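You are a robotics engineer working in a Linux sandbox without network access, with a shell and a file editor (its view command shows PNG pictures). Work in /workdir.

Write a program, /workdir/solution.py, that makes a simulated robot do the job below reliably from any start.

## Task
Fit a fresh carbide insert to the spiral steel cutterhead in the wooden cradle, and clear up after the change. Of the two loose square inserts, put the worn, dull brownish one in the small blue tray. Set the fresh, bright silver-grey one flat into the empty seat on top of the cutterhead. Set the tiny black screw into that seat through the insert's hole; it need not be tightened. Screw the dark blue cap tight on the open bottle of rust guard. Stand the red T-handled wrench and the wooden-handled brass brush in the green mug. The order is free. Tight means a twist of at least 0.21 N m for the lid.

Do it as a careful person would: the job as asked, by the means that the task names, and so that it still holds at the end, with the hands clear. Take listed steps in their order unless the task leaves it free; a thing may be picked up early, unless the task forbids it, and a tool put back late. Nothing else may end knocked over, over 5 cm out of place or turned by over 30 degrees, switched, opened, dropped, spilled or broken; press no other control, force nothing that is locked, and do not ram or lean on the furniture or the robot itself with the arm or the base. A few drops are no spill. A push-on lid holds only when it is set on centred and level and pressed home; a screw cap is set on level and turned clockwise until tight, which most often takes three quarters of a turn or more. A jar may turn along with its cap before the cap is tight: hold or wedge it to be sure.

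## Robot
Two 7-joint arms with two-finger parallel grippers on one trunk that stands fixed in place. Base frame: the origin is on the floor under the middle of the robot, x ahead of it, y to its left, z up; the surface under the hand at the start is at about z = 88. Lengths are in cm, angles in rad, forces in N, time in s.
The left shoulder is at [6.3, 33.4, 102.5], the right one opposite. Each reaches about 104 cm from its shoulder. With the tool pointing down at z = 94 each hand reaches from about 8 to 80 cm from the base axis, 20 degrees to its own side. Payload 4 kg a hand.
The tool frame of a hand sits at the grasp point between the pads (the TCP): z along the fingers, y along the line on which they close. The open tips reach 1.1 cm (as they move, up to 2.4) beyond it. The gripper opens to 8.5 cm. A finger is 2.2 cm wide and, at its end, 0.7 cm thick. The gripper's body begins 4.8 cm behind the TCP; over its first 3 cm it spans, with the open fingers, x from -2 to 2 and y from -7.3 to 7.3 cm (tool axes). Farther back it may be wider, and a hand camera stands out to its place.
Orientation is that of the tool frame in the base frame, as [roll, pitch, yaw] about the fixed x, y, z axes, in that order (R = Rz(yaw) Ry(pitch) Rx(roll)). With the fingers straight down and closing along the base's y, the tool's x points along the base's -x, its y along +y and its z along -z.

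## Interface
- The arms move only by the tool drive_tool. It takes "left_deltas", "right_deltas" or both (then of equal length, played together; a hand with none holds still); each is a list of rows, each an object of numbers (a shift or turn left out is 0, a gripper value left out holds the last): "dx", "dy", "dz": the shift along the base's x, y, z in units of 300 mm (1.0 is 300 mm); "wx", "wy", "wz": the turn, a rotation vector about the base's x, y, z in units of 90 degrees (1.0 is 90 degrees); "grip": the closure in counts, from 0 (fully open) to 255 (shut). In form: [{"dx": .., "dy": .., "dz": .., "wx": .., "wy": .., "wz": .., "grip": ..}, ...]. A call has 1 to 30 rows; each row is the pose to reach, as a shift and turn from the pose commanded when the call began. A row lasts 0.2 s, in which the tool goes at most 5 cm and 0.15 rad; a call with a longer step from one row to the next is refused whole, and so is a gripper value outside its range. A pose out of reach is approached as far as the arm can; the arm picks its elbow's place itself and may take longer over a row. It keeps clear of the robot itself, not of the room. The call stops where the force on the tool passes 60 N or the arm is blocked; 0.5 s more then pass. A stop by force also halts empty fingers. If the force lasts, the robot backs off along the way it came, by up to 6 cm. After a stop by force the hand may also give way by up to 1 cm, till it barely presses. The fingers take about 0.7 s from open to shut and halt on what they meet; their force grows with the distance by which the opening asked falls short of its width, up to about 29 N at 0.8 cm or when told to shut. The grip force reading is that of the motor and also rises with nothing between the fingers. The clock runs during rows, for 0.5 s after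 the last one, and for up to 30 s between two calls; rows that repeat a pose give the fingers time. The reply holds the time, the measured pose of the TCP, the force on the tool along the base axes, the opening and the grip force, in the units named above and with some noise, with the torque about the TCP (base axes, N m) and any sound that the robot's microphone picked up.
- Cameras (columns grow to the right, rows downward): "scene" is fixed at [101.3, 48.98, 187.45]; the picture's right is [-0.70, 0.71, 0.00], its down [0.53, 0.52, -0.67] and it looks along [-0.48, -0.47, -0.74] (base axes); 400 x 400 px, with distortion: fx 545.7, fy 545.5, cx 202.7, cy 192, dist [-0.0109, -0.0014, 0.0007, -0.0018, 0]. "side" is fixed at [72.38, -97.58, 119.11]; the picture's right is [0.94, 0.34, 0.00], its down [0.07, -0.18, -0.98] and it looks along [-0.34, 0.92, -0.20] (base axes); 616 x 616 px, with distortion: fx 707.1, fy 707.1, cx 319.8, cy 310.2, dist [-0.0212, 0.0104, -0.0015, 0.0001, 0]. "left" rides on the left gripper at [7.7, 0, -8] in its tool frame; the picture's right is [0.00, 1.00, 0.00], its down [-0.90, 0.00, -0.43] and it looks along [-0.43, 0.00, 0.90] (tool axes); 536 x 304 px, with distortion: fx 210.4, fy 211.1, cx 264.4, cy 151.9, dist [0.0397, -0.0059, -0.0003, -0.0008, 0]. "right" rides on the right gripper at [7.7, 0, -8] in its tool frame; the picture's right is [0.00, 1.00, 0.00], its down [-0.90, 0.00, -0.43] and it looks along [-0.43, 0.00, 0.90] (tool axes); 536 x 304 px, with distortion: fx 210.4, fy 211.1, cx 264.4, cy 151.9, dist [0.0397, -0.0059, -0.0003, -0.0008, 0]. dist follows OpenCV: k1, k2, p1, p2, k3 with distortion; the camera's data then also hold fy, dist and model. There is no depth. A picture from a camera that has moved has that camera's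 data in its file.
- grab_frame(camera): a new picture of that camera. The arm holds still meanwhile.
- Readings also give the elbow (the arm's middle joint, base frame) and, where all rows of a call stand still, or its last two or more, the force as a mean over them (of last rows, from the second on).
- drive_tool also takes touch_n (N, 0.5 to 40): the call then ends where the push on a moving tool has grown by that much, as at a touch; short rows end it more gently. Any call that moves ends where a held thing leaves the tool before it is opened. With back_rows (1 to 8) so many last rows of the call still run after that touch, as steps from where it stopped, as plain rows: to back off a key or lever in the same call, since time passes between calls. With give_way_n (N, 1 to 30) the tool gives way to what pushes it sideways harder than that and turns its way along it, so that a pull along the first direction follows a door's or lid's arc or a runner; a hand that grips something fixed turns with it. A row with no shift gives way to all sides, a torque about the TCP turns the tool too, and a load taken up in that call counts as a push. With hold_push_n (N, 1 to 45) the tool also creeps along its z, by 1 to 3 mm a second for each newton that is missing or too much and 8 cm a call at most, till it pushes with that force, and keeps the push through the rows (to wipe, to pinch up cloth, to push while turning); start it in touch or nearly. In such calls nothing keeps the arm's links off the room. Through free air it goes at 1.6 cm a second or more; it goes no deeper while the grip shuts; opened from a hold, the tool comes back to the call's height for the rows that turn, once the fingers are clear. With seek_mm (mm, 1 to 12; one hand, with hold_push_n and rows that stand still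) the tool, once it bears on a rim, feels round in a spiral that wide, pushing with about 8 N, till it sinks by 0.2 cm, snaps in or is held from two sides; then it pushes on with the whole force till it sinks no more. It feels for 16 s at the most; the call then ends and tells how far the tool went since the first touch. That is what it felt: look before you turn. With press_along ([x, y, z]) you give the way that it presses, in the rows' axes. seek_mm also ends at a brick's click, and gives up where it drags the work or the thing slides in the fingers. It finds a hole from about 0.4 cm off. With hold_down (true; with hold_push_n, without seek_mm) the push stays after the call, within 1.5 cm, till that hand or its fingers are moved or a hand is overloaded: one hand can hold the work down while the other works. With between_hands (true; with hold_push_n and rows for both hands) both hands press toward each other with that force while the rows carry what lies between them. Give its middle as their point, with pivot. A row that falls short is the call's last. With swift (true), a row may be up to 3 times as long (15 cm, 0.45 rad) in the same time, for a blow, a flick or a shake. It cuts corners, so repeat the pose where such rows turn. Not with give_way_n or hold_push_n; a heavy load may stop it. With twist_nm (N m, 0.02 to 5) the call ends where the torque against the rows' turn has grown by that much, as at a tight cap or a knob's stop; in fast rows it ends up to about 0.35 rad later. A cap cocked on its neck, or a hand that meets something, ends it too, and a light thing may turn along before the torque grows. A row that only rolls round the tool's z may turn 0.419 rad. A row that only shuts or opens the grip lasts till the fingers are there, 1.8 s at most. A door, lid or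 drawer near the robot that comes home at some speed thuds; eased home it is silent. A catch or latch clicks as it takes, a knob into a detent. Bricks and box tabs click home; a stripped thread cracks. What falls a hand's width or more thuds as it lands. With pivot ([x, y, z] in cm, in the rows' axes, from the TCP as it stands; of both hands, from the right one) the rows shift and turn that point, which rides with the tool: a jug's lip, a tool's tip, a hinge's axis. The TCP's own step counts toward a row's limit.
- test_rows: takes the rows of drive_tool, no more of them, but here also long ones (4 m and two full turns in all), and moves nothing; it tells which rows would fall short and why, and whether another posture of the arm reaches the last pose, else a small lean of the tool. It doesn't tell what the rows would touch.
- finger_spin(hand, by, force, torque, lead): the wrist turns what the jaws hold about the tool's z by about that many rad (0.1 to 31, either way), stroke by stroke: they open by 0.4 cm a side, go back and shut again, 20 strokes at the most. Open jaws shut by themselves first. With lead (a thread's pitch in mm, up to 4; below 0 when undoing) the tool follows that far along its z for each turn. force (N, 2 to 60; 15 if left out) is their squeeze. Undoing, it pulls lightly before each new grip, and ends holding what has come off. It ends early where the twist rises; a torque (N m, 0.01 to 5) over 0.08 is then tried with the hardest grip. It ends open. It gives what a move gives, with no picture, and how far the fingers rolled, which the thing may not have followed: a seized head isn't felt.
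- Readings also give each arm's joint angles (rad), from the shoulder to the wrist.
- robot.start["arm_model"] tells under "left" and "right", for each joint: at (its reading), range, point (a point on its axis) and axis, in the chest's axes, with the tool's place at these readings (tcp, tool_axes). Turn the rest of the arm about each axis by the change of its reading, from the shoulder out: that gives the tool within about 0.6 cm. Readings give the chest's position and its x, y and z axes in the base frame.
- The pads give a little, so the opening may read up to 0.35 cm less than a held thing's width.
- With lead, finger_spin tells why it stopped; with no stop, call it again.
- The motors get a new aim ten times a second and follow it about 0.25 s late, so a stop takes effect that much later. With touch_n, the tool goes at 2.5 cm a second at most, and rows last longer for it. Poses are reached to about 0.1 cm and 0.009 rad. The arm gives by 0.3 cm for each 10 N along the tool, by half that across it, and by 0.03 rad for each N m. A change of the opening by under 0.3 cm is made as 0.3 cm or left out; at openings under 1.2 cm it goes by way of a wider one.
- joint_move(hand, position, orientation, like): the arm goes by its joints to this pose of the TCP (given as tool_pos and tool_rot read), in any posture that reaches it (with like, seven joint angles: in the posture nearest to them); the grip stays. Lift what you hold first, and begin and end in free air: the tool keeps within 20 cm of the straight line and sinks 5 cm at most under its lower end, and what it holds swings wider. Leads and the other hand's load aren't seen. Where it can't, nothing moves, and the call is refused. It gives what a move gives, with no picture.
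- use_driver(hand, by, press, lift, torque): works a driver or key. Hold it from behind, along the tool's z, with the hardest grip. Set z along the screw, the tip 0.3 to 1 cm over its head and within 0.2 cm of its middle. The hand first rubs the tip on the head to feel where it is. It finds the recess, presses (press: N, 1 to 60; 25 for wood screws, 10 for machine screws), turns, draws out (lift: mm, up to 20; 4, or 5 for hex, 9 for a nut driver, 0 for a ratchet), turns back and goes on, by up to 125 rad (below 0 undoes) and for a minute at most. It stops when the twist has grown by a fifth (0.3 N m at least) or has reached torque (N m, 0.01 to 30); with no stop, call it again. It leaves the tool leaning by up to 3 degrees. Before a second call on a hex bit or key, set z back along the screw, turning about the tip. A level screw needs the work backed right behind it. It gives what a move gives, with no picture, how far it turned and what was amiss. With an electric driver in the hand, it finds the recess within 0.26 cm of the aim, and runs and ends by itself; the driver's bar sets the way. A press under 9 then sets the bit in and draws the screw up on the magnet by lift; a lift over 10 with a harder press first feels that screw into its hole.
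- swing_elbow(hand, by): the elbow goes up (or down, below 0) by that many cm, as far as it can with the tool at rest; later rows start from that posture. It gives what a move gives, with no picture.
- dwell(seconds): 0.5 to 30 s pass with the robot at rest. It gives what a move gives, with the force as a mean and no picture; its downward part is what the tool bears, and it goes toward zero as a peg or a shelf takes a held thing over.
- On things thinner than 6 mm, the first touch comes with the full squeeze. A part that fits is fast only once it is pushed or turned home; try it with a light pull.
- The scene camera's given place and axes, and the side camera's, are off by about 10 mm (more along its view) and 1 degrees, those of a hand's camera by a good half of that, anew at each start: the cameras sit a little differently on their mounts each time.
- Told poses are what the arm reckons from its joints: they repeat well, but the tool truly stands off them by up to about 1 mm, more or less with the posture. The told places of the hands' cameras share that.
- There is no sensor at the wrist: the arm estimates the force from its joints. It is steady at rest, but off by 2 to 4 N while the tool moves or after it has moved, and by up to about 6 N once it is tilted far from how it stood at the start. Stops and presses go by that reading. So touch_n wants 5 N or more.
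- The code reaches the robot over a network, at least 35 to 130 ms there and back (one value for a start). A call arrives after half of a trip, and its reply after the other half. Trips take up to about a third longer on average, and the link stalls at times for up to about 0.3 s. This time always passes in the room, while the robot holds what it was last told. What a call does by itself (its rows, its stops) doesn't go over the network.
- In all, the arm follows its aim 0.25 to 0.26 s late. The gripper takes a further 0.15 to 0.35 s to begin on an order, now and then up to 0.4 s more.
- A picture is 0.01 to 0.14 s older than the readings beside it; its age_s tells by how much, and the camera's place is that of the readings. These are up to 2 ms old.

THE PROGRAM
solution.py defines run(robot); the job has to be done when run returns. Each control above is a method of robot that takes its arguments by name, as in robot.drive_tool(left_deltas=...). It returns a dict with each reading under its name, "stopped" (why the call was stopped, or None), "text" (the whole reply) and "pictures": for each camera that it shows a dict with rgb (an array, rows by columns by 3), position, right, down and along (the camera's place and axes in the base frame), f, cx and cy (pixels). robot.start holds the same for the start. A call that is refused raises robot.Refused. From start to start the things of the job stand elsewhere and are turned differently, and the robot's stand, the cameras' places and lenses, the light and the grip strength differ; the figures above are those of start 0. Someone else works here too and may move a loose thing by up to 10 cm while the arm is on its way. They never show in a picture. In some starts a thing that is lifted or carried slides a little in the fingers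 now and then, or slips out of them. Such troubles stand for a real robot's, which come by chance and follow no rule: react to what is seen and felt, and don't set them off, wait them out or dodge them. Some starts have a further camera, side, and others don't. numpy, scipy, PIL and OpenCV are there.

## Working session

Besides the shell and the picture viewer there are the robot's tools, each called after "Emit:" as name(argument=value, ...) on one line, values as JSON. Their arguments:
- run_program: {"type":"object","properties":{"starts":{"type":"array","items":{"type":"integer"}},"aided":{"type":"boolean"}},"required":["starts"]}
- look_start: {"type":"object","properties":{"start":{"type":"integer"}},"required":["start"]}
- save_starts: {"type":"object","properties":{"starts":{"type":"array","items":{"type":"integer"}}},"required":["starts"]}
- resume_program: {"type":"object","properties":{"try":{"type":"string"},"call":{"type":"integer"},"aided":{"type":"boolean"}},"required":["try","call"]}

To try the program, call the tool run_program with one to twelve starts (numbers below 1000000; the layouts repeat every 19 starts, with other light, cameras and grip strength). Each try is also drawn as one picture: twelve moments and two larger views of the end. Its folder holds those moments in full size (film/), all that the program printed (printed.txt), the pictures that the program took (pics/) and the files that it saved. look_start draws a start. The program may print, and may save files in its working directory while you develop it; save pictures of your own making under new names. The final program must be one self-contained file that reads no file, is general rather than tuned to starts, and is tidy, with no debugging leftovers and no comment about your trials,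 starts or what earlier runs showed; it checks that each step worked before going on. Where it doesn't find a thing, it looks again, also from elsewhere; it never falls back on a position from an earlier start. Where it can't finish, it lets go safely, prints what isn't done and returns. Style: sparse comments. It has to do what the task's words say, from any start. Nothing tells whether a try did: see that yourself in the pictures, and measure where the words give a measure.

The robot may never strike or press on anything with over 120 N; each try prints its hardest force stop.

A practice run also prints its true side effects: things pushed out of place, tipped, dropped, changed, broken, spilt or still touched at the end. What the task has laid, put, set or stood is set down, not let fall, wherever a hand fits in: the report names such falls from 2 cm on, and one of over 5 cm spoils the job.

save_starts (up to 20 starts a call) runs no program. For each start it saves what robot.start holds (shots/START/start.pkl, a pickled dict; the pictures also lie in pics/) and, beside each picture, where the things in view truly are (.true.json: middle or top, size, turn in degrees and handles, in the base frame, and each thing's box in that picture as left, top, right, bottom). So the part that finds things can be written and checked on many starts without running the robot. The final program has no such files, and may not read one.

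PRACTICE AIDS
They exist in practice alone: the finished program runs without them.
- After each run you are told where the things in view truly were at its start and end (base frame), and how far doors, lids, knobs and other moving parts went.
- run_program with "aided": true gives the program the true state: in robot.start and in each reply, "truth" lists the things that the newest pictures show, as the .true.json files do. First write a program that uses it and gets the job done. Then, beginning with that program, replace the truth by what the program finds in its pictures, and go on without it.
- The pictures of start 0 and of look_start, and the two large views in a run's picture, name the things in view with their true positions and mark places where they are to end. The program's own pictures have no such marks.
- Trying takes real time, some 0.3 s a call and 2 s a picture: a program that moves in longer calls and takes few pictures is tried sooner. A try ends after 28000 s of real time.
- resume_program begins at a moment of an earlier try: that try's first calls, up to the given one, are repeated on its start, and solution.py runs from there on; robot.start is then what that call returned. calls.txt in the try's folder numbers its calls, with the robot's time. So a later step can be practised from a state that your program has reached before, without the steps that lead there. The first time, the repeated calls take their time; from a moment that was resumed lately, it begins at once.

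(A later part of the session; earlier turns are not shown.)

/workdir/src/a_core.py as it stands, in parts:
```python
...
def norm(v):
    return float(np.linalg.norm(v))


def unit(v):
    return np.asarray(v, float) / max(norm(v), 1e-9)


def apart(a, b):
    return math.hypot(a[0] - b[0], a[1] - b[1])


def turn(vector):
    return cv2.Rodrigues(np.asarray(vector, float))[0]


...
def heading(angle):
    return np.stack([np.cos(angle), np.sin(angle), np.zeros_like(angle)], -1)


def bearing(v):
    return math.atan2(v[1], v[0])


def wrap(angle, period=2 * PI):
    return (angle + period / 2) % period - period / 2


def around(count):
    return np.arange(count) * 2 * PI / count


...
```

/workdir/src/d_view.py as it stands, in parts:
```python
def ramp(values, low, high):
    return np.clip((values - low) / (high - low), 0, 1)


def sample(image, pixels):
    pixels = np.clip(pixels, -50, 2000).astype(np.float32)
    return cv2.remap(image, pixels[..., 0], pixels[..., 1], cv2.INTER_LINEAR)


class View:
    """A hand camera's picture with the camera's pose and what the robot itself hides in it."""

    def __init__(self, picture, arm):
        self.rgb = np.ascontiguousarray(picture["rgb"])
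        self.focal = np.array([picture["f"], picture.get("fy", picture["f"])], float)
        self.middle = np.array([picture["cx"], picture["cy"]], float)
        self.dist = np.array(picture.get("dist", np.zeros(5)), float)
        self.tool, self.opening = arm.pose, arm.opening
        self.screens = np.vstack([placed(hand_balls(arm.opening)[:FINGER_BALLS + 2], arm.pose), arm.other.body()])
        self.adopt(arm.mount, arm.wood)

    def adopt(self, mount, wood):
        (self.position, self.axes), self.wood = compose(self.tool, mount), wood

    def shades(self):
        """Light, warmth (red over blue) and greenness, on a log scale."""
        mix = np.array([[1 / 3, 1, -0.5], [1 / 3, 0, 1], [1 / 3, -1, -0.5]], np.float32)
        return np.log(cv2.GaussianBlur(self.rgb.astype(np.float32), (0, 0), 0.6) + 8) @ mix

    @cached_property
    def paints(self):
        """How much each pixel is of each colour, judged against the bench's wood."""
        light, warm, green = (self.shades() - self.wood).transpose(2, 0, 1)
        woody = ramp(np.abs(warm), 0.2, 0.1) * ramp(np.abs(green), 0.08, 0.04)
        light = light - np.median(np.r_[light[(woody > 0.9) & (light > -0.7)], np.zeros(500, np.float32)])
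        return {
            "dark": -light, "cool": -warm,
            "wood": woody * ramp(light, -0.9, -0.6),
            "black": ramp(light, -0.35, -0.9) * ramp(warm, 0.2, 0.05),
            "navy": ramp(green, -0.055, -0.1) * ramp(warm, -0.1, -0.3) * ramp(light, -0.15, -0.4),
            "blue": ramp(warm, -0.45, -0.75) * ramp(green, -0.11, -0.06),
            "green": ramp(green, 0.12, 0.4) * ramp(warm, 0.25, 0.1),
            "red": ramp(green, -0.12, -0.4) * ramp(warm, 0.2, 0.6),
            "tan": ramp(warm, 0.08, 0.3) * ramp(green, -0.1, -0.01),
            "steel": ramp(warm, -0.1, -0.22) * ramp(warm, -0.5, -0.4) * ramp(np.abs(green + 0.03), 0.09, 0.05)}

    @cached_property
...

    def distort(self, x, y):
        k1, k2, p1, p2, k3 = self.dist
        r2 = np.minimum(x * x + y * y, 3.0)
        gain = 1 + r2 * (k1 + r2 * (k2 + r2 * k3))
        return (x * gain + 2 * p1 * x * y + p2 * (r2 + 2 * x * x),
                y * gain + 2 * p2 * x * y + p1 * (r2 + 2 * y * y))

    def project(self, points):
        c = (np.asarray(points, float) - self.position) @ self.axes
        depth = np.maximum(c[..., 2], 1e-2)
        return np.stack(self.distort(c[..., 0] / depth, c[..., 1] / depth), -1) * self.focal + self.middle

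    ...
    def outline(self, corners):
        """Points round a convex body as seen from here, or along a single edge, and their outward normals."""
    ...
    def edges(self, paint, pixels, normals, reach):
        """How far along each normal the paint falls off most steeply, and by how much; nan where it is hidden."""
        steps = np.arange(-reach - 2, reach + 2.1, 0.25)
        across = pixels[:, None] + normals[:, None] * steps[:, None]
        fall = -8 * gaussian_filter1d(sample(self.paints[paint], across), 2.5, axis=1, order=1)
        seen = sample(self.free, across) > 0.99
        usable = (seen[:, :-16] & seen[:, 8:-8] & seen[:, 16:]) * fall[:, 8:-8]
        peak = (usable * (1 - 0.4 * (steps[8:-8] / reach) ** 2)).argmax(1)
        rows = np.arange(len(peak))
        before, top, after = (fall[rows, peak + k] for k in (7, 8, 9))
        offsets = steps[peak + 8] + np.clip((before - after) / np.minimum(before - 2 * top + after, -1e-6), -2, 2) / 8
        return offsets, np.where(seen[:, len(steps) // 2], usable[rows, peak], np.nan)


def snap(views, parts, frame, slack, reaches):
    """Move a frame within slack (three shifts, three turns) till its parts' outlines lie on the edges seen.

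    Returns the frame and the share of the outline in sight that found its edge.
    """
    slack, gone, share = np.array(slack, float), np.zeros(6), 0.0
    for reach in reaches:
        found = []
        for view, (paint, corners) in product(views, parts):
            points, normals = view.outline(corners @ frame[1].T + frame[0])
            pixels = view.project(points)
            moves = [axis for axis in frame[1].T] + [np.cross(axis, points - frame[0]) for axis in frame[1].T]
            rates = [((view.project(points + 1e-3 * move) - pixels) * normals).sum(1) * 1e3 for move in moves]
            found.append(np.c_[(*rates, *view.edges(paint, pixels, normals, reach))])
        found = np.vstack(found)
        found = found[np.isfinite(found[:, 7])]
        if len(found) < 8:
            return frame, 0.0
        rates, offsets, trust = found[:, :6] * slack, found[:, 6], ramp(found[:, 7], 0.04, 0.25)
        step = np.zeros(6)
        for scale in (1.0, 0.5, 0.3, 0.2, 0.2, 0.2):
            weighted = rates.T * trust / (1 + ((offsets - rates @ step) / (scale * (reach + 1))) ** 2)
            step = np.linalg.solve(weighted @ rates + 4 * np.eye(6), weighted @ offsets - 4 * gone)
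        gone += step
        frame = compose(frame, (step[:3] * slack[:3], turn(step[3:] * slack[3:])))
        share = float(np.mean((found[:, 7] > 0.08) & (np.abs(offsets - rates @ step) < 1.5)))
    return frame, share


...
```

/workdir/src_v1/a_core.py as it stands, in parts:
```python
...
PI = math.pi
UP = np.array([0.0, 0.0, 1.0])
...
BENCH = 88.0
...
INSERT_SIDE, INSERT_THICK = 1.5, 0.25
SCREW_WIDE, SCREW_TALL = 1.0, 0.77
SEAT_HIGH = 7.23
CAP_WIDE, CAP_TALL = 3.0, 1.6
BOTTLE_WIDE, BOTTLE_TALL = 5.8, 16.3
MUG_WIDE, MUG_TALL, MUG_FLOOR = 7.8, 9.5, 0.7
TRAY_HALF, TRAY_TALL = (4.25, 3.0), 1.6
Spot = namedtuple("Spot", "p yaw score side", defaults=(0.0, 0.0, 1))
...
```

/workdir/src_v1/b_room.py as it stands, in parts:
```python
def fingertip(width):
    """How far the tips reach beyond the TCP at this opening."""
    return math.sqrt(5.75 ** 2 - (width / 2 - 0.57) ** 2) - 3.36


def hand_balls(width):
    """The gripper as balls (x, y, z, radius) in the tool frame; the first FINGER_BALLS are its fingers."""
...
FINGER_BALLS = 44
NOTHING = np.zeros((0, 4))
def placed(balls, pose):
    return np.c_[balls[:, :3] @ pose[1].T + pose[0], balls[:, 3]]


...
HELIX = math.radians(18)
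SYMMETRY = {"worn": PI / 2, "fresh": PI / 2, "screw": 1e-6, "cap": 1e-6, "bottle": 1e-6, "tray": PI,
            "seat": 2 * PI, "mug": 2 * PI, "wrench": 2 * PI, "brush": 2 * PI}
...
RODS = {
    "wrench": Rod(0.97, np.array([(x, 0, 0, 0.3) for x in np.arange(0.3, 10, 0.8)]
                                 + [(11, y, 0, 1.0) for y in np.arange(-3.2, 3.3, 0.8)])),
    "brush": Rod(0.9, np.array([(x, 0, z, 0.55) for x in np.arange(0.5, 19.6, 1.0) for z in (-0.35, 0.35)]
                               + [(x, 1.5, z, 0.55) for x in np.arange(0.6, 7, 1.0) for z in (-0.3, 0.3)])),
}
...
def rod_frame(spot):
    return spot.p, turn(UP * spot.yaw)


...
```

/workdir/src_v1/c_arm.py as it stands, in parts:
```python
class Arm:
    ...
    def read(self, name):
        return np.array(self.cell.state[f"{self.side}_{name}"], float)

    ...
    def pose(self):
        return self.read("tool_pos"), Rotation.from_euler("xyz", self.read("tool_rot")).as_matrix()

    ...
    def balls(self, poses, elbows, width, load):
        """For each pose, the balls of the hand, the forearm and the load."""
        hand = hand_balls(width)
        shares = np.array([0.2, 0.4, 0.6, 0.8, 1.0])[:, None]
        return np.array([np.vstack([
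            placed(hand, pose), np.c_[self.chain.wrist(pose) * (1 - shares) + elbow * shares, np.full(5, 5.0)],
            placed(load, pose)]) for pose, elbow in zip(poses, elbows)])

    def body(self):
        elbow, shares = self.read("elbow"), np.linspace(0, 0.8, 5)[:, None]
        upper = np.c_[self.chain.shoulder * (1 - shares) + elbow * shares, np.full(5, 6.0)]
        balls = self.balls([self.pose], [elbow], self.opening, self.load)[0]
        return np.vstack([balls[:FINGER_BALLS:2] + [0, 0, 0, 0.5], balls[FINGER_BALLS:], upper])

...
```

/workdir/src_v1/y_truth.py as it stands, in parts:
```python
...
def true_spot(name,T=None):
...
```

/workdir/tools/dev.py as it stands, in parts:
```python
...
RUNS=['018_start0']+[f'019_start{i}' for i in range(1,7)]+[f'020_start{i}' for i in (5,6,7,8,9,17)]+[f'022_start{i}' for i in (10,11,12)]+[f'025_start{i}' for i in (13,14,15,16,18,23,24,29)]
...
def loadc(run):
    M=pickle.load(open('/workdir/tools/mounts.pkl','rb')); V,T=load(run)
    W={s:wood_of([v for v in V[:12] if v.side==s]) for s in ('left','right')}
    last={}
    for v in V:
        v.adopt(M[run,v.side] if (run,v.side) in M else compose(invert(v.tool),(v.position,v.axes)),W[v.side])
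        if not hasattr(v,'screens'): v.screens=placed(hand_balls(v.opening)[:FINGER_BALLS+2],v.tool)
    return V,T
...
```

View /workdir/view/a.png

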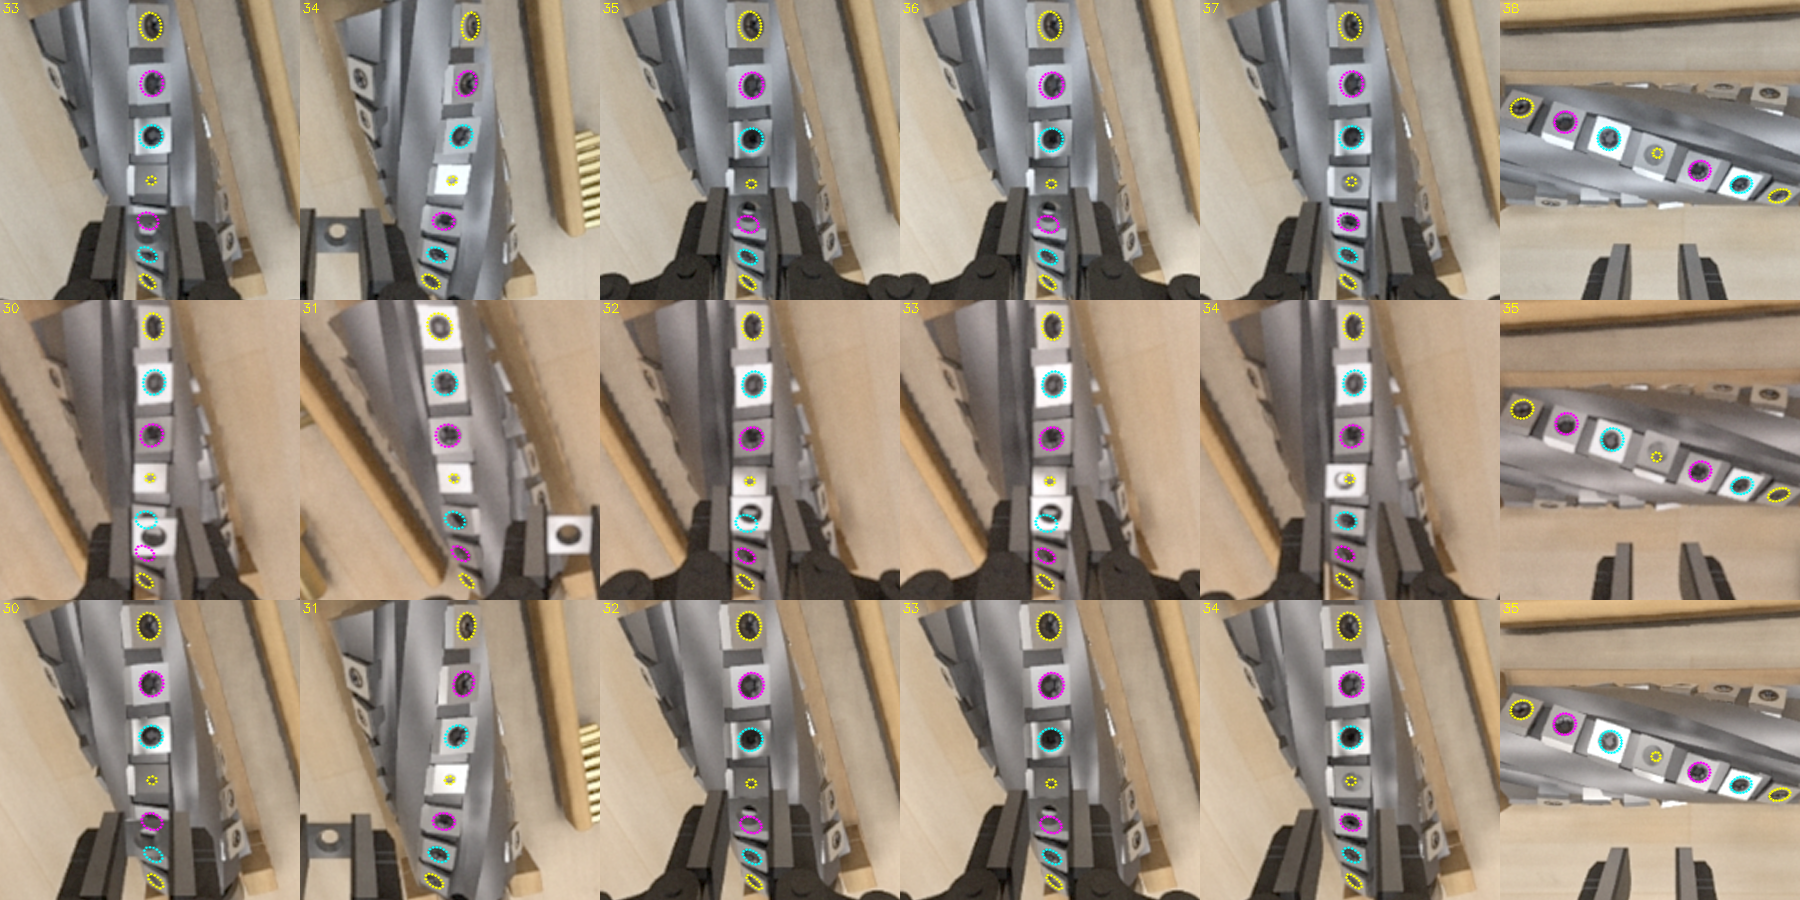

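```bash
cd /workdir && python - <<'EOF'
s=open('src/d_view.py').read()
s=s.replace('''        self.screens = np.vstack([placed(hand_balls(arm.opening)[:FINGER_BALLS + 2], arm.pose), arm.other.body()])
''','''        self.screens = hand_screens(arm.opening, arm.pose) + shells(arm.other.body(laden=False))
''')
a=s.index('    @cached_property\n    def free'); b=s.index('    def distort')
s=s[:a]+'''    @cached_property
    def free(self):
        mask = np.ones(self.rgb.shape[:2], np.float32)
        for corners in self.screens:
            rays = corners - self.position
            if (rays @ self.axes[:, 2] > 0.25 * np.linalg.norm(rays, axis=1)).all():
                cv2.fillConvexPoly(mask, cv2.convexHull(np.round(self.project(corners)).astype(np.int32)), 0)
        return mask

'''+s[b:]
s=s.replace('''class View:''','''def disc(radius, z=0.0):
    return heading(around(28)) * radius + UP * z


def drum(radius, low, high):
    return np.vstack([disc(radius, low), disc(radius, high)])


def brick(xs, ys, zs, corner=0.0):
    inner = np.array(list(product((xs[0] + corner, xs[1] - corner), (ys[0] + corner, ys[1] - corner), zs)))
    return (inner[:, None] + heading(around(12 if corner else 1)) * corner).reshape(-1, 3)


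def moved(corners, pose):
    return corners @ pose[1].T + pose[0]


def shells(balls):
    spikes = np.array([unit(spike) for spike in product((-1, 0, 1), repeat=3)])
    return [ball[:3] + spikes * (1.1 * ball[3] + 0.05) for ball in balls]


def hand_screens(width, pose):
    """Convex bodies that cover the gripper closely."""
    h, tip = width / 2, fingertip(width)
    pads = [brick((-1.15, 1.15), (h - 0.04, h + 0.75), (tip - 3.9, tip - 0.1)),
            brick((-0.9, 0.9), (h + 0.6, h + 1.4), (tip - 3.9, tip - 0.9))]
    return ([moved(pad * [1, side, 1], pose) for pad in pads for side in (1, -1)]
            + shells(placed(hand_balls(width)[12:FINGER_BALLS + 2], pose)))


class View:''')
s=s.replace('''            "dark": -light, "cool": -warm,
''','''            "dark": -light, "light": light, "tone": np.dstack([-light, -warm]),
            "edgy": ramp(np.hypot(*np.gradient(light)) + 2 * np.hypot(*np.gradient(warm)), 0.03, 0.1),
''')
s=s.replace('''        fall = -8 * gaussian_filter1d(sample(self.paints[paint], across), 2.5, axis=1, order=1)
''','''        fall = -8 * gaussian_filter1d(sample(self.paints[paint], across), 2.5, axis=1, order=1)
        if fall.ndim > 2:
            fall = np.linalg.norm(fall * [1, 2], axis=2)
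''')
s=s.replace("view.outline(corners @ frame[1].T + frame[0])","view.outline(moved(corners, frame))")
open('src/d_view.py','w').write(s)
s=open('src/c_arm.py').read()
s=s.replace("def body(self):","def body(self, laden=True):").replace("self.opening, self.load)[0]\n        return np.vstack([balls[:FINGER_BALLS:2]","self.opening, self.load if laden else NOTHING)[0]\n        return np.vstack([balls[:FINGER_BALLS:2]")
open('src/c_arm.py','w').write(s)
s=open('tools/dev.py').read()
s=s.replace("v.screens=placed(hand_balls(v.opening)[:FINGER_BALLS+2],v.tool)","v.screens=hand_screens(v.opening,v.tool)")
open('tools/dev.py','w').write(s)
EOF
cat > src/e_sight.py <<'EOF'


TOPS = {"cap": CAP_TALL, "bottle": BOTTLE_TALL, "tray": TRAY_TALL, "mug": MUG_TALL, "seat": SEAT_HIGH,
        "worn": INSERT_THICK, "fresh": INSERT_THICK, "screw": SCREW_TALL, **{name: rod.high for name, rod in RODS.items()}}
SPECKS = ("worn", "fresh", "screw")
WHOLE_BENCH = (52.0, 0.0), (38.0, 66.0)


def looks_of(name, side=1):
    """The convex parts that a thing shows, each with its paint, in the frame of its spot."""
    if name == "cap":
        return [(paint, drum(CAP_WIDE / 2 - 0.04, -CAP_TALL, 0)) for paint in ("navy", "black")]
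    if name == "bottle":
        return [("navy", drum(BOTTLE_WIDE / 2, -BOTTLE_TALL, -5.9)),
                ("navy", np.vstack([disc(BOTTLE_WIDE / 2, -5.9), disc(2.3, -4.0), disc(1.17)])), ("dark", disc(1.02))]
    if name == "tray":
        return [("blue", brick((-4.25, 4.25), (-3.0, 3.0), (-TRAY_TALL, 0), 0.5))]
    if name == "mug":
        return [("green", drum(MUG_WIDE / 2, -MUG_TALL, 0)), ("light", disc(3.75)),
                ("green", drum(1.0, -0.55, 0.55)[:, [0, 2, 1]] * [1.9, 1, 3.0] + [5.7, 0, -4.0])]
    if name == "wrench":
        return [("red", drum(1.0, -4, 4)[:, [0, 2, 1]] + [11, 0, 0]), ("dark", drum(0.26, 0.7, 10)[:, ::-1])]
    if name == "brush":
        return [("tan", brick((0, 20), (-0.55, 0.55), (-0.8, 0.8), 0.3)),
                ("tan", brick((0.5, 7), (0.55, 2.0), (-0.6, 0.6)) * [1, side, 1])]
    if name == "screw":
        return [("dark", np.vstack([disc(SCREW_WIDE / 2 - 0.03), disc(0.2, -0.35)]))]
    heads = [moved(disc(0.45, 3.2), (np.array([0, 1.98 * k, -2.975]), turn([0, 0.226 * k, 0]))) for k in (-3, -2, -1, 1, 2, 3)]
    return [("dark", head @ turn(UP * HELIX).T) for head in heads]


def bench_grid(window, pace):
    return np.stack(np.meshgrid(*(np.arange(c - h, c + h, pace) for c, h in zip(*window)), [0.0], indexing="ij"), -1)[:, :, 0]


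def overhead(views, paint, points):
    """The sum of a paint at these points over the views, and how many of them see each point."""
    total = count = np.zeros(points.shape[:2], np.float32)
    for view in views:
        pixels = view.project(points)
        seen = sample(view.free, pixels)
        total, count = total + seen * sample(view.paints[paint], pixels), count + seen
    return total, count


def stencil(corners, pace):
    """A kernel for the mean over a part's footprint less the mean just round it."""
    reach = int((np.abs(corners[:, :2]).max() + 2) / pace)
    fine = np.zeros((8 * reach + 4,) * 2, np.float32)
    cv2.fillConvexPoly(fine, cv2.convexHull(np.round(4 * (corners[:, 1::-1] / pace + reach) + 1.5).astype(np.int32)), 1)
    inside = cv2.resize(fine, None, fx=0.25, fy=0.25, interpolation=cv2.INTER_AREA)
    band = cv2.GaussianBlur(inside, (0, 0), min(0.7 / pace, 0.3 * math.sqrt(inside.sum()))) * (1 - inside)
    return inside / inside.sum() - band / band.sum()


def scan(views, parts, top, period, window, count, pace=0.3):
    """The places in a window of the bench where the views look most like these parts."""
    grid = bench_grid(window, pace)
    layers = []
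    for paint, corners in parts:
        low, high = corners[:, 2].min(), corners[:, 2].max()
        total, seen = overhead(views, paint, grid + UP * (top + (min(low + 1.5, (low + high) / 2))))
        layers.append((total / np.maximum(seen, 1), corners))
    yaws = np.arange(0, period, PI / 30)
    scores = np.array([sum(cv2.filter2D(layer, -1, stencil(corners @ turn(UP * yaw).T, pace), borderType=cv2.BORDER_CONSTANT)
                           for layer, corners in layers) / len(layers) for yaw in yaws])
    merit, spots = scores.max(0), []
    for _ in range(count):
        at = np.unravel_index(merit.argmax(), merit.shape)
        spots.append(Spot(grid[at] + UP * top, yaws[scores[:, at[0], at[1]].argmax()], float(merit[at])))
        merit[np.linalg.norm(grid - grid[at], axis=-1) < 1.6] = -9
    return spots


def fitted(name, views, spot, reaches=(8, 5, 3, 2, 1.5)):
    slack = (1.5, 1.5, 0, 0, 0, 0.2 if SYMMETRY[name] > 1 else 0)
    (p, R), share = snap(views, looks_of(name, spot.side), rod_frame(spot), slack, reaches)
    return Spot(p, bearing(R[:, 0]), share, spot.side)
EOF
cat > tools/d1.py <<'EOF'
from dev import *
names=sys.argv[1].split(',')
for r in RUNS:
    if r[:3]=='020' and r[-1] in '56' and len(r)==10: continue
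    V,T=loadc(r); S=V[:12]
    for n in names:
        t=time.time(); tr=true_spot(n,V[11].truth); out=[]
        parts=[p for p in looks_of(n,-1) if p[0]!='light']
        per=PI if n=='seat' else SYMMETRY[n]
        for s in scan(S,parts,BENCH+TOPS[n],per,WHOLE_BENCH,8):
            if len(out) and apart(s.p,out[0][0].p)<6 or len(out)>1: continue
            if n=='brush': s=s._replace(side=-1)
            f=fitted(n,S,s,*([(2,2,1.5)] if n=='seat' else [])); out.append((s,f))
        print(r[4:],n.ljust(6),' | '.join('%.2f d%.2f -> %.2f d%.2f a%.0f'%(s.score,apart(s.p,tr.p),f.score,apart(f.p,tr.p),np.degrees(wrap(f.yaw-tr.yaw,per))) for s,f in out),'t%.1f'%(time.time()-t))
EOF
cd tools && (python d1.py cap,bottle,tray,mug > o1.txt & python d1.py wrench,brush,seat > o2.txt; wait; cat o1.txt o2.txt | sort -k2,2 -s)
```

```text
start0 bottle 0.81 d0.14 -> 0.68 d0.05 a0 | 0.22 d12.10 -> 0.04 d11.91 a0 t0.4
start1 bottle 0.84 d0.20 -> 0.42 d0.06 a-0 | 0.22 d25.93 -> 0.04 d25.27 a-0 t0.4
start2 bottle 0.70 d0.10 -> 0.38 d0.17 a-0 | 0.27 d7.49 -> 0.09 d7.15 a-0 t0.4
start3 bottle 0.83 d0.14 -> 0.59 d0.03 a0 | 0.29 d100.71 -> 0.02 d100.75 a0 t0.4
start4 bottle 0.71 d0.00 -> 0.52 d0.40 a-0 | 0.25 d7.26 -> 0.12 d6.10 a-0 t0.4
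start5 bottle 0.80 d0.14 -> 0.52 d0.20 a-0 | 0.21 d92.61 -> 0.03 d93.04 a-0 t0.4
start6 bottle 0.87 d0.10 -> 0.40 d0.01 a-0 | 0.21 d19.14 -> 0.02 d19.38 a-0 t0.4
start7 bottle 0.77 d0.22 -> 0.46 d0.13 a-0 | 0.20 d30.42 -> 0.14 d30.16 a-0 t0.4
start8 bottle 0.35 d3.27 -> 0.09 d2.81 a0 | 0.29 d46.13 -> 0.03 d46.21 a0 t0.4
start9 bottle 0.32 d0.45 -> 0.49 d0.47 a-0 | 0.21 d11.44 -> 0.06 d11.16 a-0 t0.4
start17 bottle 0.77 d0.22 -> 0.46 d0.07 a-0 | 0.32 d56.09 -> 0.07 d56.09 a-0 t0.4
start10 bottle 0.69 d0.10 -> 0.35 d0.26 a0 | 0.24 d8.14 -> 0.05 d8.85 a0 t0.4
start11 bottle 0.77 d0.10 -> 0.46 d0.08 a-0 | 0.22 d17.88 -> 0.05 d17.75 a-0 t0.4
start12 bottle 0.80 d0.00 -> 0.53 d0.04 a0 | 0.20 d61.52 -> 0.04 d61.55 a0 t0.4
start13 bottle 0.32 d2.75 -> 0.16 d2.19 a-0 | 0.21 d17.96 -> 0.05 d17.91 a-0 t0.4
start14 bottle 0.80 d0.22 -> 0.65 d0.01 a0 | 0.21 d23.59 -> 0.06 d23.20 a0 t0.4
start15 bottle 0.80 d0.10 -> 0.49 d0.05 a-0 | 0.27 d72.06 -> 0.04 d71.99 a-0 t0.4
start16 bottle 0.70 d0.14 -> 0.42 d0.08 a-0 | 0.21 d21.28 -> 0.05 d21.47 a-0 t0.4
start18 bottle 0.82 d0.10 -> 0.46 d0.01 a-0 | 0.22 d37.43 -> 0.14 d37.47 a-0 t0.4
start23 bottle 0.73 d0.30 -> 0.50 d0.17 a-0 | 0.23 d12.37 -> 0.06 d12.82 a-0 t0.4
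start24 bottle 0.75 d0.14 -> 0.43 d0.13 a-0 | 0.21 d93.19 -> 0.04 d92.83 a-0 t0.4
start29 bottle 0.67 d0.10 -> 0.44 d0.39 a0 | 0.28 d7.20 -> 0.03 d7.23 a0 t0.4
start0 brush  0.38 d0.70 -> 0.71 d0.18 a-0 | 0.33 d20.54 -> 0.60 d20.02 a-180 t0.7
start1 brush  0.38 d0.77 -> 0.70 d0.20 a-0 | 0.33 d20.34 -> 0.60 d19.97 a-180 t0.6
start2 brush  0.40 d82.32 -> 0.43 d83.11 a-95 | 0.35 d0.82 -> 0.69 d0.13 a-0 t0.6
start3 brush  0.39 d0.41 -> 0.73 d0.11 a-0 | 0.33 d20.54 -> 0.60 d20.05 a180 t0.6
start4 brush  0.40 d0.48 -> 0.75 d0.05 a-0 | 0.32 d20.44 -> 0.65 d20.11 a-180 t0.6
start5 brush  0.42 d72.12 -> 0.49 d73.44 a87 | 0.39 d0.46 -> 0.68 d0.29 a0 t0.7
start6 brush  0.37 d0.68 -> 0.72 d0.15 a-0 | 0.32 d20.34 -> 0.61 d20.02 a-180 t0.6
start7 brush  0.38 d0.77 -> 0.69 d0.24 a0 | 0.33 d20.33 -> 0.59 d19.91 a-180 t0.7
start8 brush  0.39 d0.51 -> 0.79 d0.18 a-0 | 0.35 d20.53 -> 0.65 d19.97 a-180 t0.7
start9 brush  0.38 d0.70 -> 0.71 d0.12 a-0 | 0.34 d20.54 -> 0.60 d20.07 a-180 t0.7
start17 brush  0.35 d0.28 -> 0.62 d0.17 a0 | 0.30 d20.63 -> 0.35 d20.13 a175 t0.7
start10 brush  0.39 d0.48 -> 0.75 d0.13 a-0 | 0.34 d20.33 -> 0.64 d20.01 a-180 t0.7
start11 brush  0.40 d0.55 -> 0.74 d0.10 a-0 | 0.31 d20.43 -> 0.63 d20.08 a-180 t0.7
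start12 brush  0.38 d0.68 -> 0.69 d0.12 a0 | 0.32 d20.34 -> 0.57 d20.04 a-180 t0.7
start13 brush  0.39 d0.70 -> 0.70 d0.08 a0 | 0.33 d20.54 -> 0.59 d20.10 a-180 t0.7
start14 brush  0.37 d0.70 -> 0.70 d0.10 a-0 | 0.34 d20.54 -> 0.61 d20.04 a180 t0.6
start15 brush  0.37 d0.68 -> 0.70 d0.09 a-0 | 0.33 d20.34 -> 0.61 d20.11 a-180 t0.7
start16 brush  0.37 d0.41 -> 0.70 d0.14 a0 | 0.33 d20.54 -> 0.60 d20.05 a-180 t0.7
start18 brush  0.38 d0.68 -> 0.65 d0.15 a0 | 0.33 d20.34 -> 0.55 d20.03 a-180 t0.7
start23 brush  0.40 d0.55 -> 0.60 d0.13 a0 | 0.31 d20.43 -> 0.51 d20.05 a-180 t0.7
start24 brush  0.42 d72.20 -> 0.46 d73.32 a87 | 0.39 d0.73 -> 0.69 d0.17 a-0 t0.7
start29 brush  0.40 d0.48 -> 0.77 d0.16 a-0 | 0.34 d20.33 -> 0.63 d20.00 a-180 t0.6
start0 cap    0.60 d0.22 -> 0.86 d0.06 a0 | 0.45 d32.46 -> 0.08 d31.85 a0 t0.4
start1 cap    0.56 d0.14 -> 0.85 d0.09 a0 | 0.26 d15.22 -> 0.31 d15.06 a0 t0.3
start2 cap    0.59 d0.22 -> 0.95 d0.02 a0 | 0.27 d6.69 -> 0.32 d7.20 a0 t0.3
start3 cap    0.60 d0.22 -> 0.80 d0.08 a0 | 0.33 d25.89 -> 0.20 d25.75 a0 t0.3
start4 cap    0.56 d0.10 -> 0.87 d0.14 a0 | 0.27 d16.56 -> 0.33 d16.08 a0 t0.3
start5 cap    0.56 d0.10 -> 0.77 d0.17 a0 | 0.24 d9.75 -> 0.33 d9.61 a0 t0.3
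start6 cap    0.47 d0.22 -> 0.69 d0.10 a0 | 0.26 d14.97 -> 0.33 d14.58 a0 t0.3
start7 cap    0.57 d0.22 -> 0.82 d0.11 a0 | 0.26 d21.76 -> 0.35 d22.04 a0 t0.3
start8 cap    0.51 d0.22 -> 0.78 d0.08 a0 | 0.28 d15.40 -> 0.29 d14.99 a0 t0.3
start9 cap    0.59 d0.14 -> 0.84 d0.07 a0 | 0.27 d8.96 -> 0.31 d9.41 a0 t0.3
start17 cap    0.64 d0.10 -> 0.78 d0.11 a0 | 0.21 d14.94 -> 0.26 d15.19 a0 t0.3
start10 cap    0.56 d0.14 -> 0.80 d0.06 a0 | 0.26 d10.78 -> 0.35 d10.81 a0 t0.3
start11 cap    0.60 d0.10 -> 0.81 d0.12 a0 | 0.32 d20.75 -> 0.23 d21.07 a0 t0.3
start12 cap    0.53 d0.22 -> 0.76 d0.09 a0 | 0.28 d23.26 -> 0.46 d23.45 a0 t0.3
start13 cap    0.56 d0.14 -> 0.73 d0.13 a0 | 0.25 d11.03 -> 0.20 d10.83 a0 t0.3
start14 cap    0.62 d0.14 -> 0.81 d0.09 a0 | 0.52 d32.11 -> 0.17 d31.58 a0 t0.3
start15 cap    0.56 d0.22 -> 0.85 d0.17 a0 | 0.28 d22.67 -> 0.31 d23.05 a0 t0.3
start16 cap    0.61 d0.22 -> 0.73 d0.15 a0 | 0.28 d15.87 -> 0.33 d16.06 a0 t0.3
start18 cap    0.57 d0.22 -> 0.84 d0.06 a0 | 0.24 d23.12 -> 0.32 d23.21 a0 t0.3
start23 cap    0.59 d0.10 -> 0.76 d0.13 a0 | 0.28 d17.00 -> 0.29 d16.56 a0 t0.3
start24 cap    0.63 d0.10 -> 0.83 d0.06 a0 | 0.25 d9.51 -> 0.36 d9.45 a0 t0.3
start29 cap    0.54 d0.14 -> 0.78 d0.14 a0 | 0.26 d12.35 -> 0.30 d12.17 a0 t0.3
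start0 mug    0.24 d0.86 -> 0.36 d0.16 a42 t0.7
start1 mug    0.38 d0.53 -> 0.39 d0.23 a1 | 0.19 d11.59 -> 0.11 d11.15 a165 t0.8
start2 mug    0.24 d0.67 -> 0.39 d0.13 a-55 t0.7
start3 mug    0.27 d0.45 -> 0.32 d0.05 a-1 t0.7
start4 mug    0.27 d0.81 -> 0.45 d0.29 a3 t0.7
start5 mug    0.27 d1.74 -> 0.43 d0.18 a-121 t0.7
start6 mug    0.26 d0.48 -> 0.42 d0.16 a-1 t0.7
start7 mug    0.26 d1.64 -> 0.38 d0.35 a163 t0.7
start8 mug    0.27 d1.33 -> 0.47 d0.45 a-2 | 0.16 d9.71 -> 0.15 d10.18 a-135 t0.8
start9 mug    0.28 d0.19 -> 0.34 d0.20 a1 t0.7
start17 mug    0.25 d0.81 -> 0.38 d0.14 a101 t0.7
start10 mug    0.24 d0.74 -> 0.38 d0.31 a-15 t0.8
start11 mug    0.20 d0.68 -> 0.40 d0.12 a-3 | 0.13 d10.47 -> 0.18 d10.75 a150 t0.9
start12 mug    0.24 d0.73 -> 0.43 d0.52 a-2 t0.8
start13 mug    0.23 d0.64 -> 0.40 d0.26 a176 t0.8
start14 mug    0.27 d0.69 -> 0.36 d0.22 a1 t0.8
start15 mug    0.31 d0.32 -> 0.43 d0.16 a1 | 0.14 d11.24 -> 0.12 d11.08 a177 t0.9
start16 mug    0.24 d0.79 -> 0.35 d0.18 a138 t0.8
start18 mug    0.22 d0.51 -> 0.38 d0.22 a-12 t0.8
start23 mug    0.28 d0.64 -> 0.40 d0.17 a57 t0.7
start24 mug    0.25 d0.91 -> 0.47 d0.31 a1 t0.7
start29 mug    0.29 d0.44 -> 0.39 d0.18 a-18 t0.7
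start0 seat   0.31 d0.12 -> 0.98 d0.03 a0 | 0.30 d37.09 -> 0.61 d37.19 a18 t1.1
start1 seat   0.32 d31.58 -> 0.51 d31.69 a19 | 0.30 d0.06 -> 0.97 d0.09 a-0 t1.1
start2 seat   0.34 d68.15 -> 0.50 d67.97 a20 | 0.34 d0.12 -> 0.96 d0.03 a-0 t1.1
start3 seat   0.30 d33.51 -> 0.64 d33.40 a19 | 0.30 d41.06 -> 0.60 d40.87 a18 t1.1
start4 seat   0.46 d0.11 -> 1.00 d0.08 a0 | 0.37 d30.64 -> 0.58 d30.70 a19 t1.1
start5 seat   0.30 d0.12 -> 0.97 d0.18 a0 | 0.24 d38.76 -> 0.19 d38.84 a20 t1.1
start6 seat   0.35 d0.06 -> 0.98 d0.05 a0 | 0.31 d45.93 -> 0.67 d45.74 a18 t1.1
start7 seat   0.36 d46.95 -> 0.58 d46.75 a19 | 0.32 d52.15 -> 0.51 d52.16 a20 t1.2
start8 seat   0.40 d0.11 -> 0.99 d0.07 a-0 | 0.27 d47.86 -> 0.20 d47.72 a-75 t1.2
start9 seat   0.27 d43.77 -> 0.41 d43.72 a78 | 0.26 d33.84 -> 0.50 d33.86 a20 t1.2
start17 seat   0.30 d0.14 -> 0.97 d0.01 a0 | 0.23 d29.87 -> 0.40 d29.69 a20 t1.2
start10 seat   0.43 d0.04 -> 1.00 d0.04 a-0 | 0.31 d32.90 -> 0.58 d32.90 a19 t1.2
start11 seat   0.40 d0.11 -> 0.97 d0.05 a0 | 0.30 d30.64 -> 0.61 d30.63 a19 t1.2
start12 seat   0.31 d51.90 -> 0.48 d51.89 a20 | 0.30 d0.06 -> 0.97 d0.02 a0 t1.1
start13 seat   0.32 d36.69 -> 0.61 d36.81 a19 | 0.30 d32.31 -> 0.66 d32.24 a18 t1.1
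start14 seat   0.31 d38.64 -> 0.52 d38.69 a20 | 0.30 d53.77 -> 0.51 d53.62 a20 t1.2
start15 seat   0.35 d0.06 -> 0.95 d0.03 a0 | 0.35 d34.16 -> 0.60 d34.26 a19 t1.2
start16 seat   0.30 d35.55 -> 0.48 d35.62 a20 | 0.27 d29.83 -> 0.63 d29.77 a19 t1.2
start18 seat   0.37 d48.65 -> 0.59 d48.63 a17 | 0.34 d53.94 -> 0.61 d53.84 a19 t1.2
start23 seat   0.35 d29.46 -> 0.63 d29.41 a19 | 0.31 d0.11 -> 0.98 d0.06 a1 t1.2
start24 seat   0.36 d40.62 -> 0.79 d40.47 a18 | 0.34 d36.20 -> 0.72 d36.04 a19 t1.1
start29 seat   0.37 d0.04 -> 0.98 d0.03 a-0 | 0.29 d32.56 -> 0.58 d32.54 a18 t1.1
start0 tray   0.79 d0.14 -> 0.60 d0.18 a0 t0.2
start1 tray   0.75 d0.10 -> 0.54 d0.19 a-0 t0.2
start2 tray   0.79 d0.10 -> 0.67 d0.16 a0 t0.2
start3 tray   0.79 d0.00 -> 0.57 d0.23 a-0 t0.2
start4 tray   0.68 d0.22 -> 0.59 d0.30 a-1 t0.2
start5 tray   0.78 d0.28 -> 0.65 d0.26 a1 t0.2
start6 tray   0.76 d0.22 -> 0.62 d0.16 a1 t0.2
start7 tray   0.75 d0.22 -> 0.56 d0.31 a-0 t0.2
start8 tray   0.71 d0.10 -> 0.55 d0.06 a3 t0.2
start9 tray   0.80 d0.14 -> 0.54 d0.23 a-0 t0.2
start17 tray   0.82 d0.14 -> 0.60 d0.13 a-3 t0.2
start10 tray   0.71 d0.14 -> 0.61 d0.13 a1 t0.2
start11 tray   0.80 d0.10 -> 0.55 d0.21 a1 t0.2
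start12 tray   0.81 d0.10 -> 0.50 d0.15 a-0 t0.2
start13 tray   0.68 d0.10 -> 0.59 d0.40 a1 t0.2
start14 tray   0.80 d0.14 -> 0.63 d0.08 a3 t0.2
start15 tray   0.75 d0.22 -> 0.52 d0.09 a2 t0.2
start16 tray   0.80 d0.14 -> 0.54 d0.17 a-0 t0.2
start18 tray   0.64 d0.14 -> 0.54 d0.14 a0 t0.2
start23 tray   0.70 d0.14 -> 0.47 d0.12 a0 t0.2
start24 tray   0.79 d0.14 -> 0.59 d0.15 a2 t0.2
start29 tray   0.74 d0.14 -> 0.56 d0.21 a1 t0.2
start0 wrench 0.52 d0.28 -> 0.85 d0.25 a-1 | 0.37 d21.88 -> 0.48 d21.99 a179 t0.9
start1 wrench 0.53 d0.18 -> 0.85 d0.12 a-0 | 0.36 d22.24 -> 0.37 d22.13 a179 t0.8
start2 wrench 0.58 d0.38 -> 0.87 d0.36 a-1 | 0.38 d22.05 -> 0.50 d22.05 a-179 t0.8
start3 wrench 0.50 d0.36 -> 0.84 d0.04 a-0 | 0.33 d21.98 -> 0.45 d22.05 a179 t0.8
start4 wrench 0.52 d0.20 -> 0.82 d0.31 a0 | 0.51 d62.57 -> 0.31 d62.07 a12 t0.8
start5 wrench 0.51 d0.46 -> 0.76 d0.21 a-2 | 0.37 d21.88 -> 0.54 d21.92 a-180 t0.7
start6 wrench 0.51 d0.40 -> 0.85 d0.01 a0 | 0.36 d22.10 -> 0.46 d21.99 a-180 t0.8
start7 wrench 0.43 d0.20 -> 0.64 d0.08 a-0 | 0.33 d22.10 -> 0.40 d22.05 a-179 t0.8
start8 wrench 0.52 d0.54 -> 0.87 d0.29 a2 | 0.36 d21.97 -> 0.49 d22.05 a179 t0.8
start9 wrench 0.51 d0.29 -> 0.79 d0.30 a1 | 0.40 d21.89 -> 0.60 d21.86 a179 t0.8
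start17 wrench 0.54 d0.39 -> 0.84 d0.30 a-1 | 0.37 d22.02 -> 0.45 d21.99 a-179 t0.8
start10 wrench 0.51 d0.07 -> 0.76 d0.04 a-0 | 0.38 d22.09 -> 0.48 d22.04 a-180 t0.8
start11 wrench 0.51 d0.35 -> 0.82 d0.25 a0 | 0.39 d68.46 -> 0.48 d67.42 a-107 t0.8
start12 wrench 0.47 d0.15 -> 0.80 d0.13 a0 | 0.35 d22.10 -> 0.46 d22.02 a179 t0.8
start13 wrench 0.53 d0.32 -> 0.83 d0.50 a-2 | 0.39 d22.00 -> 0.40 d22.06 a180 t0.8
start14 wrench 0.48 d0.45 -> 0.76 d0.16 a-1 | 0.41 d21.93 -> 0.50 d21.92 a-178 t0.8
start15 wrench 0.46 d0.24 -> 0.72 d0.12 a-0 | 0.36 d21.94 -> 0.48 d21.96 a180 t0.8
start16 wrench 0.52 d0.07 -> 0.83 d0.27 a-2 | 0.38 d21.98 -> 0.41 d21.99 a179 t0.8
start18 wrench 0.45 d0.28 -> 0.69 d0.27 a-1 | 0.31 d21.89 -> 0.40 d22.01 a-179 t0.8
start23 wrench 0.51 d0.20 -> 0.73 d0.33 a2 | 0.45 d62.03 -> 0.33 d61.40 a12 t0.8
start24 wrench 0.47 d0.85 -> 0.72 d0.79 a-2 | 0.36 d22.06 -> 0.55 d22.02 a-180 t0.8
start29 wrench 0.51 d0.07 -> 0.73 d0.09 a-0 | 0.38 d22.02 -> 0.49 d22.01 a-180 t0.8
```

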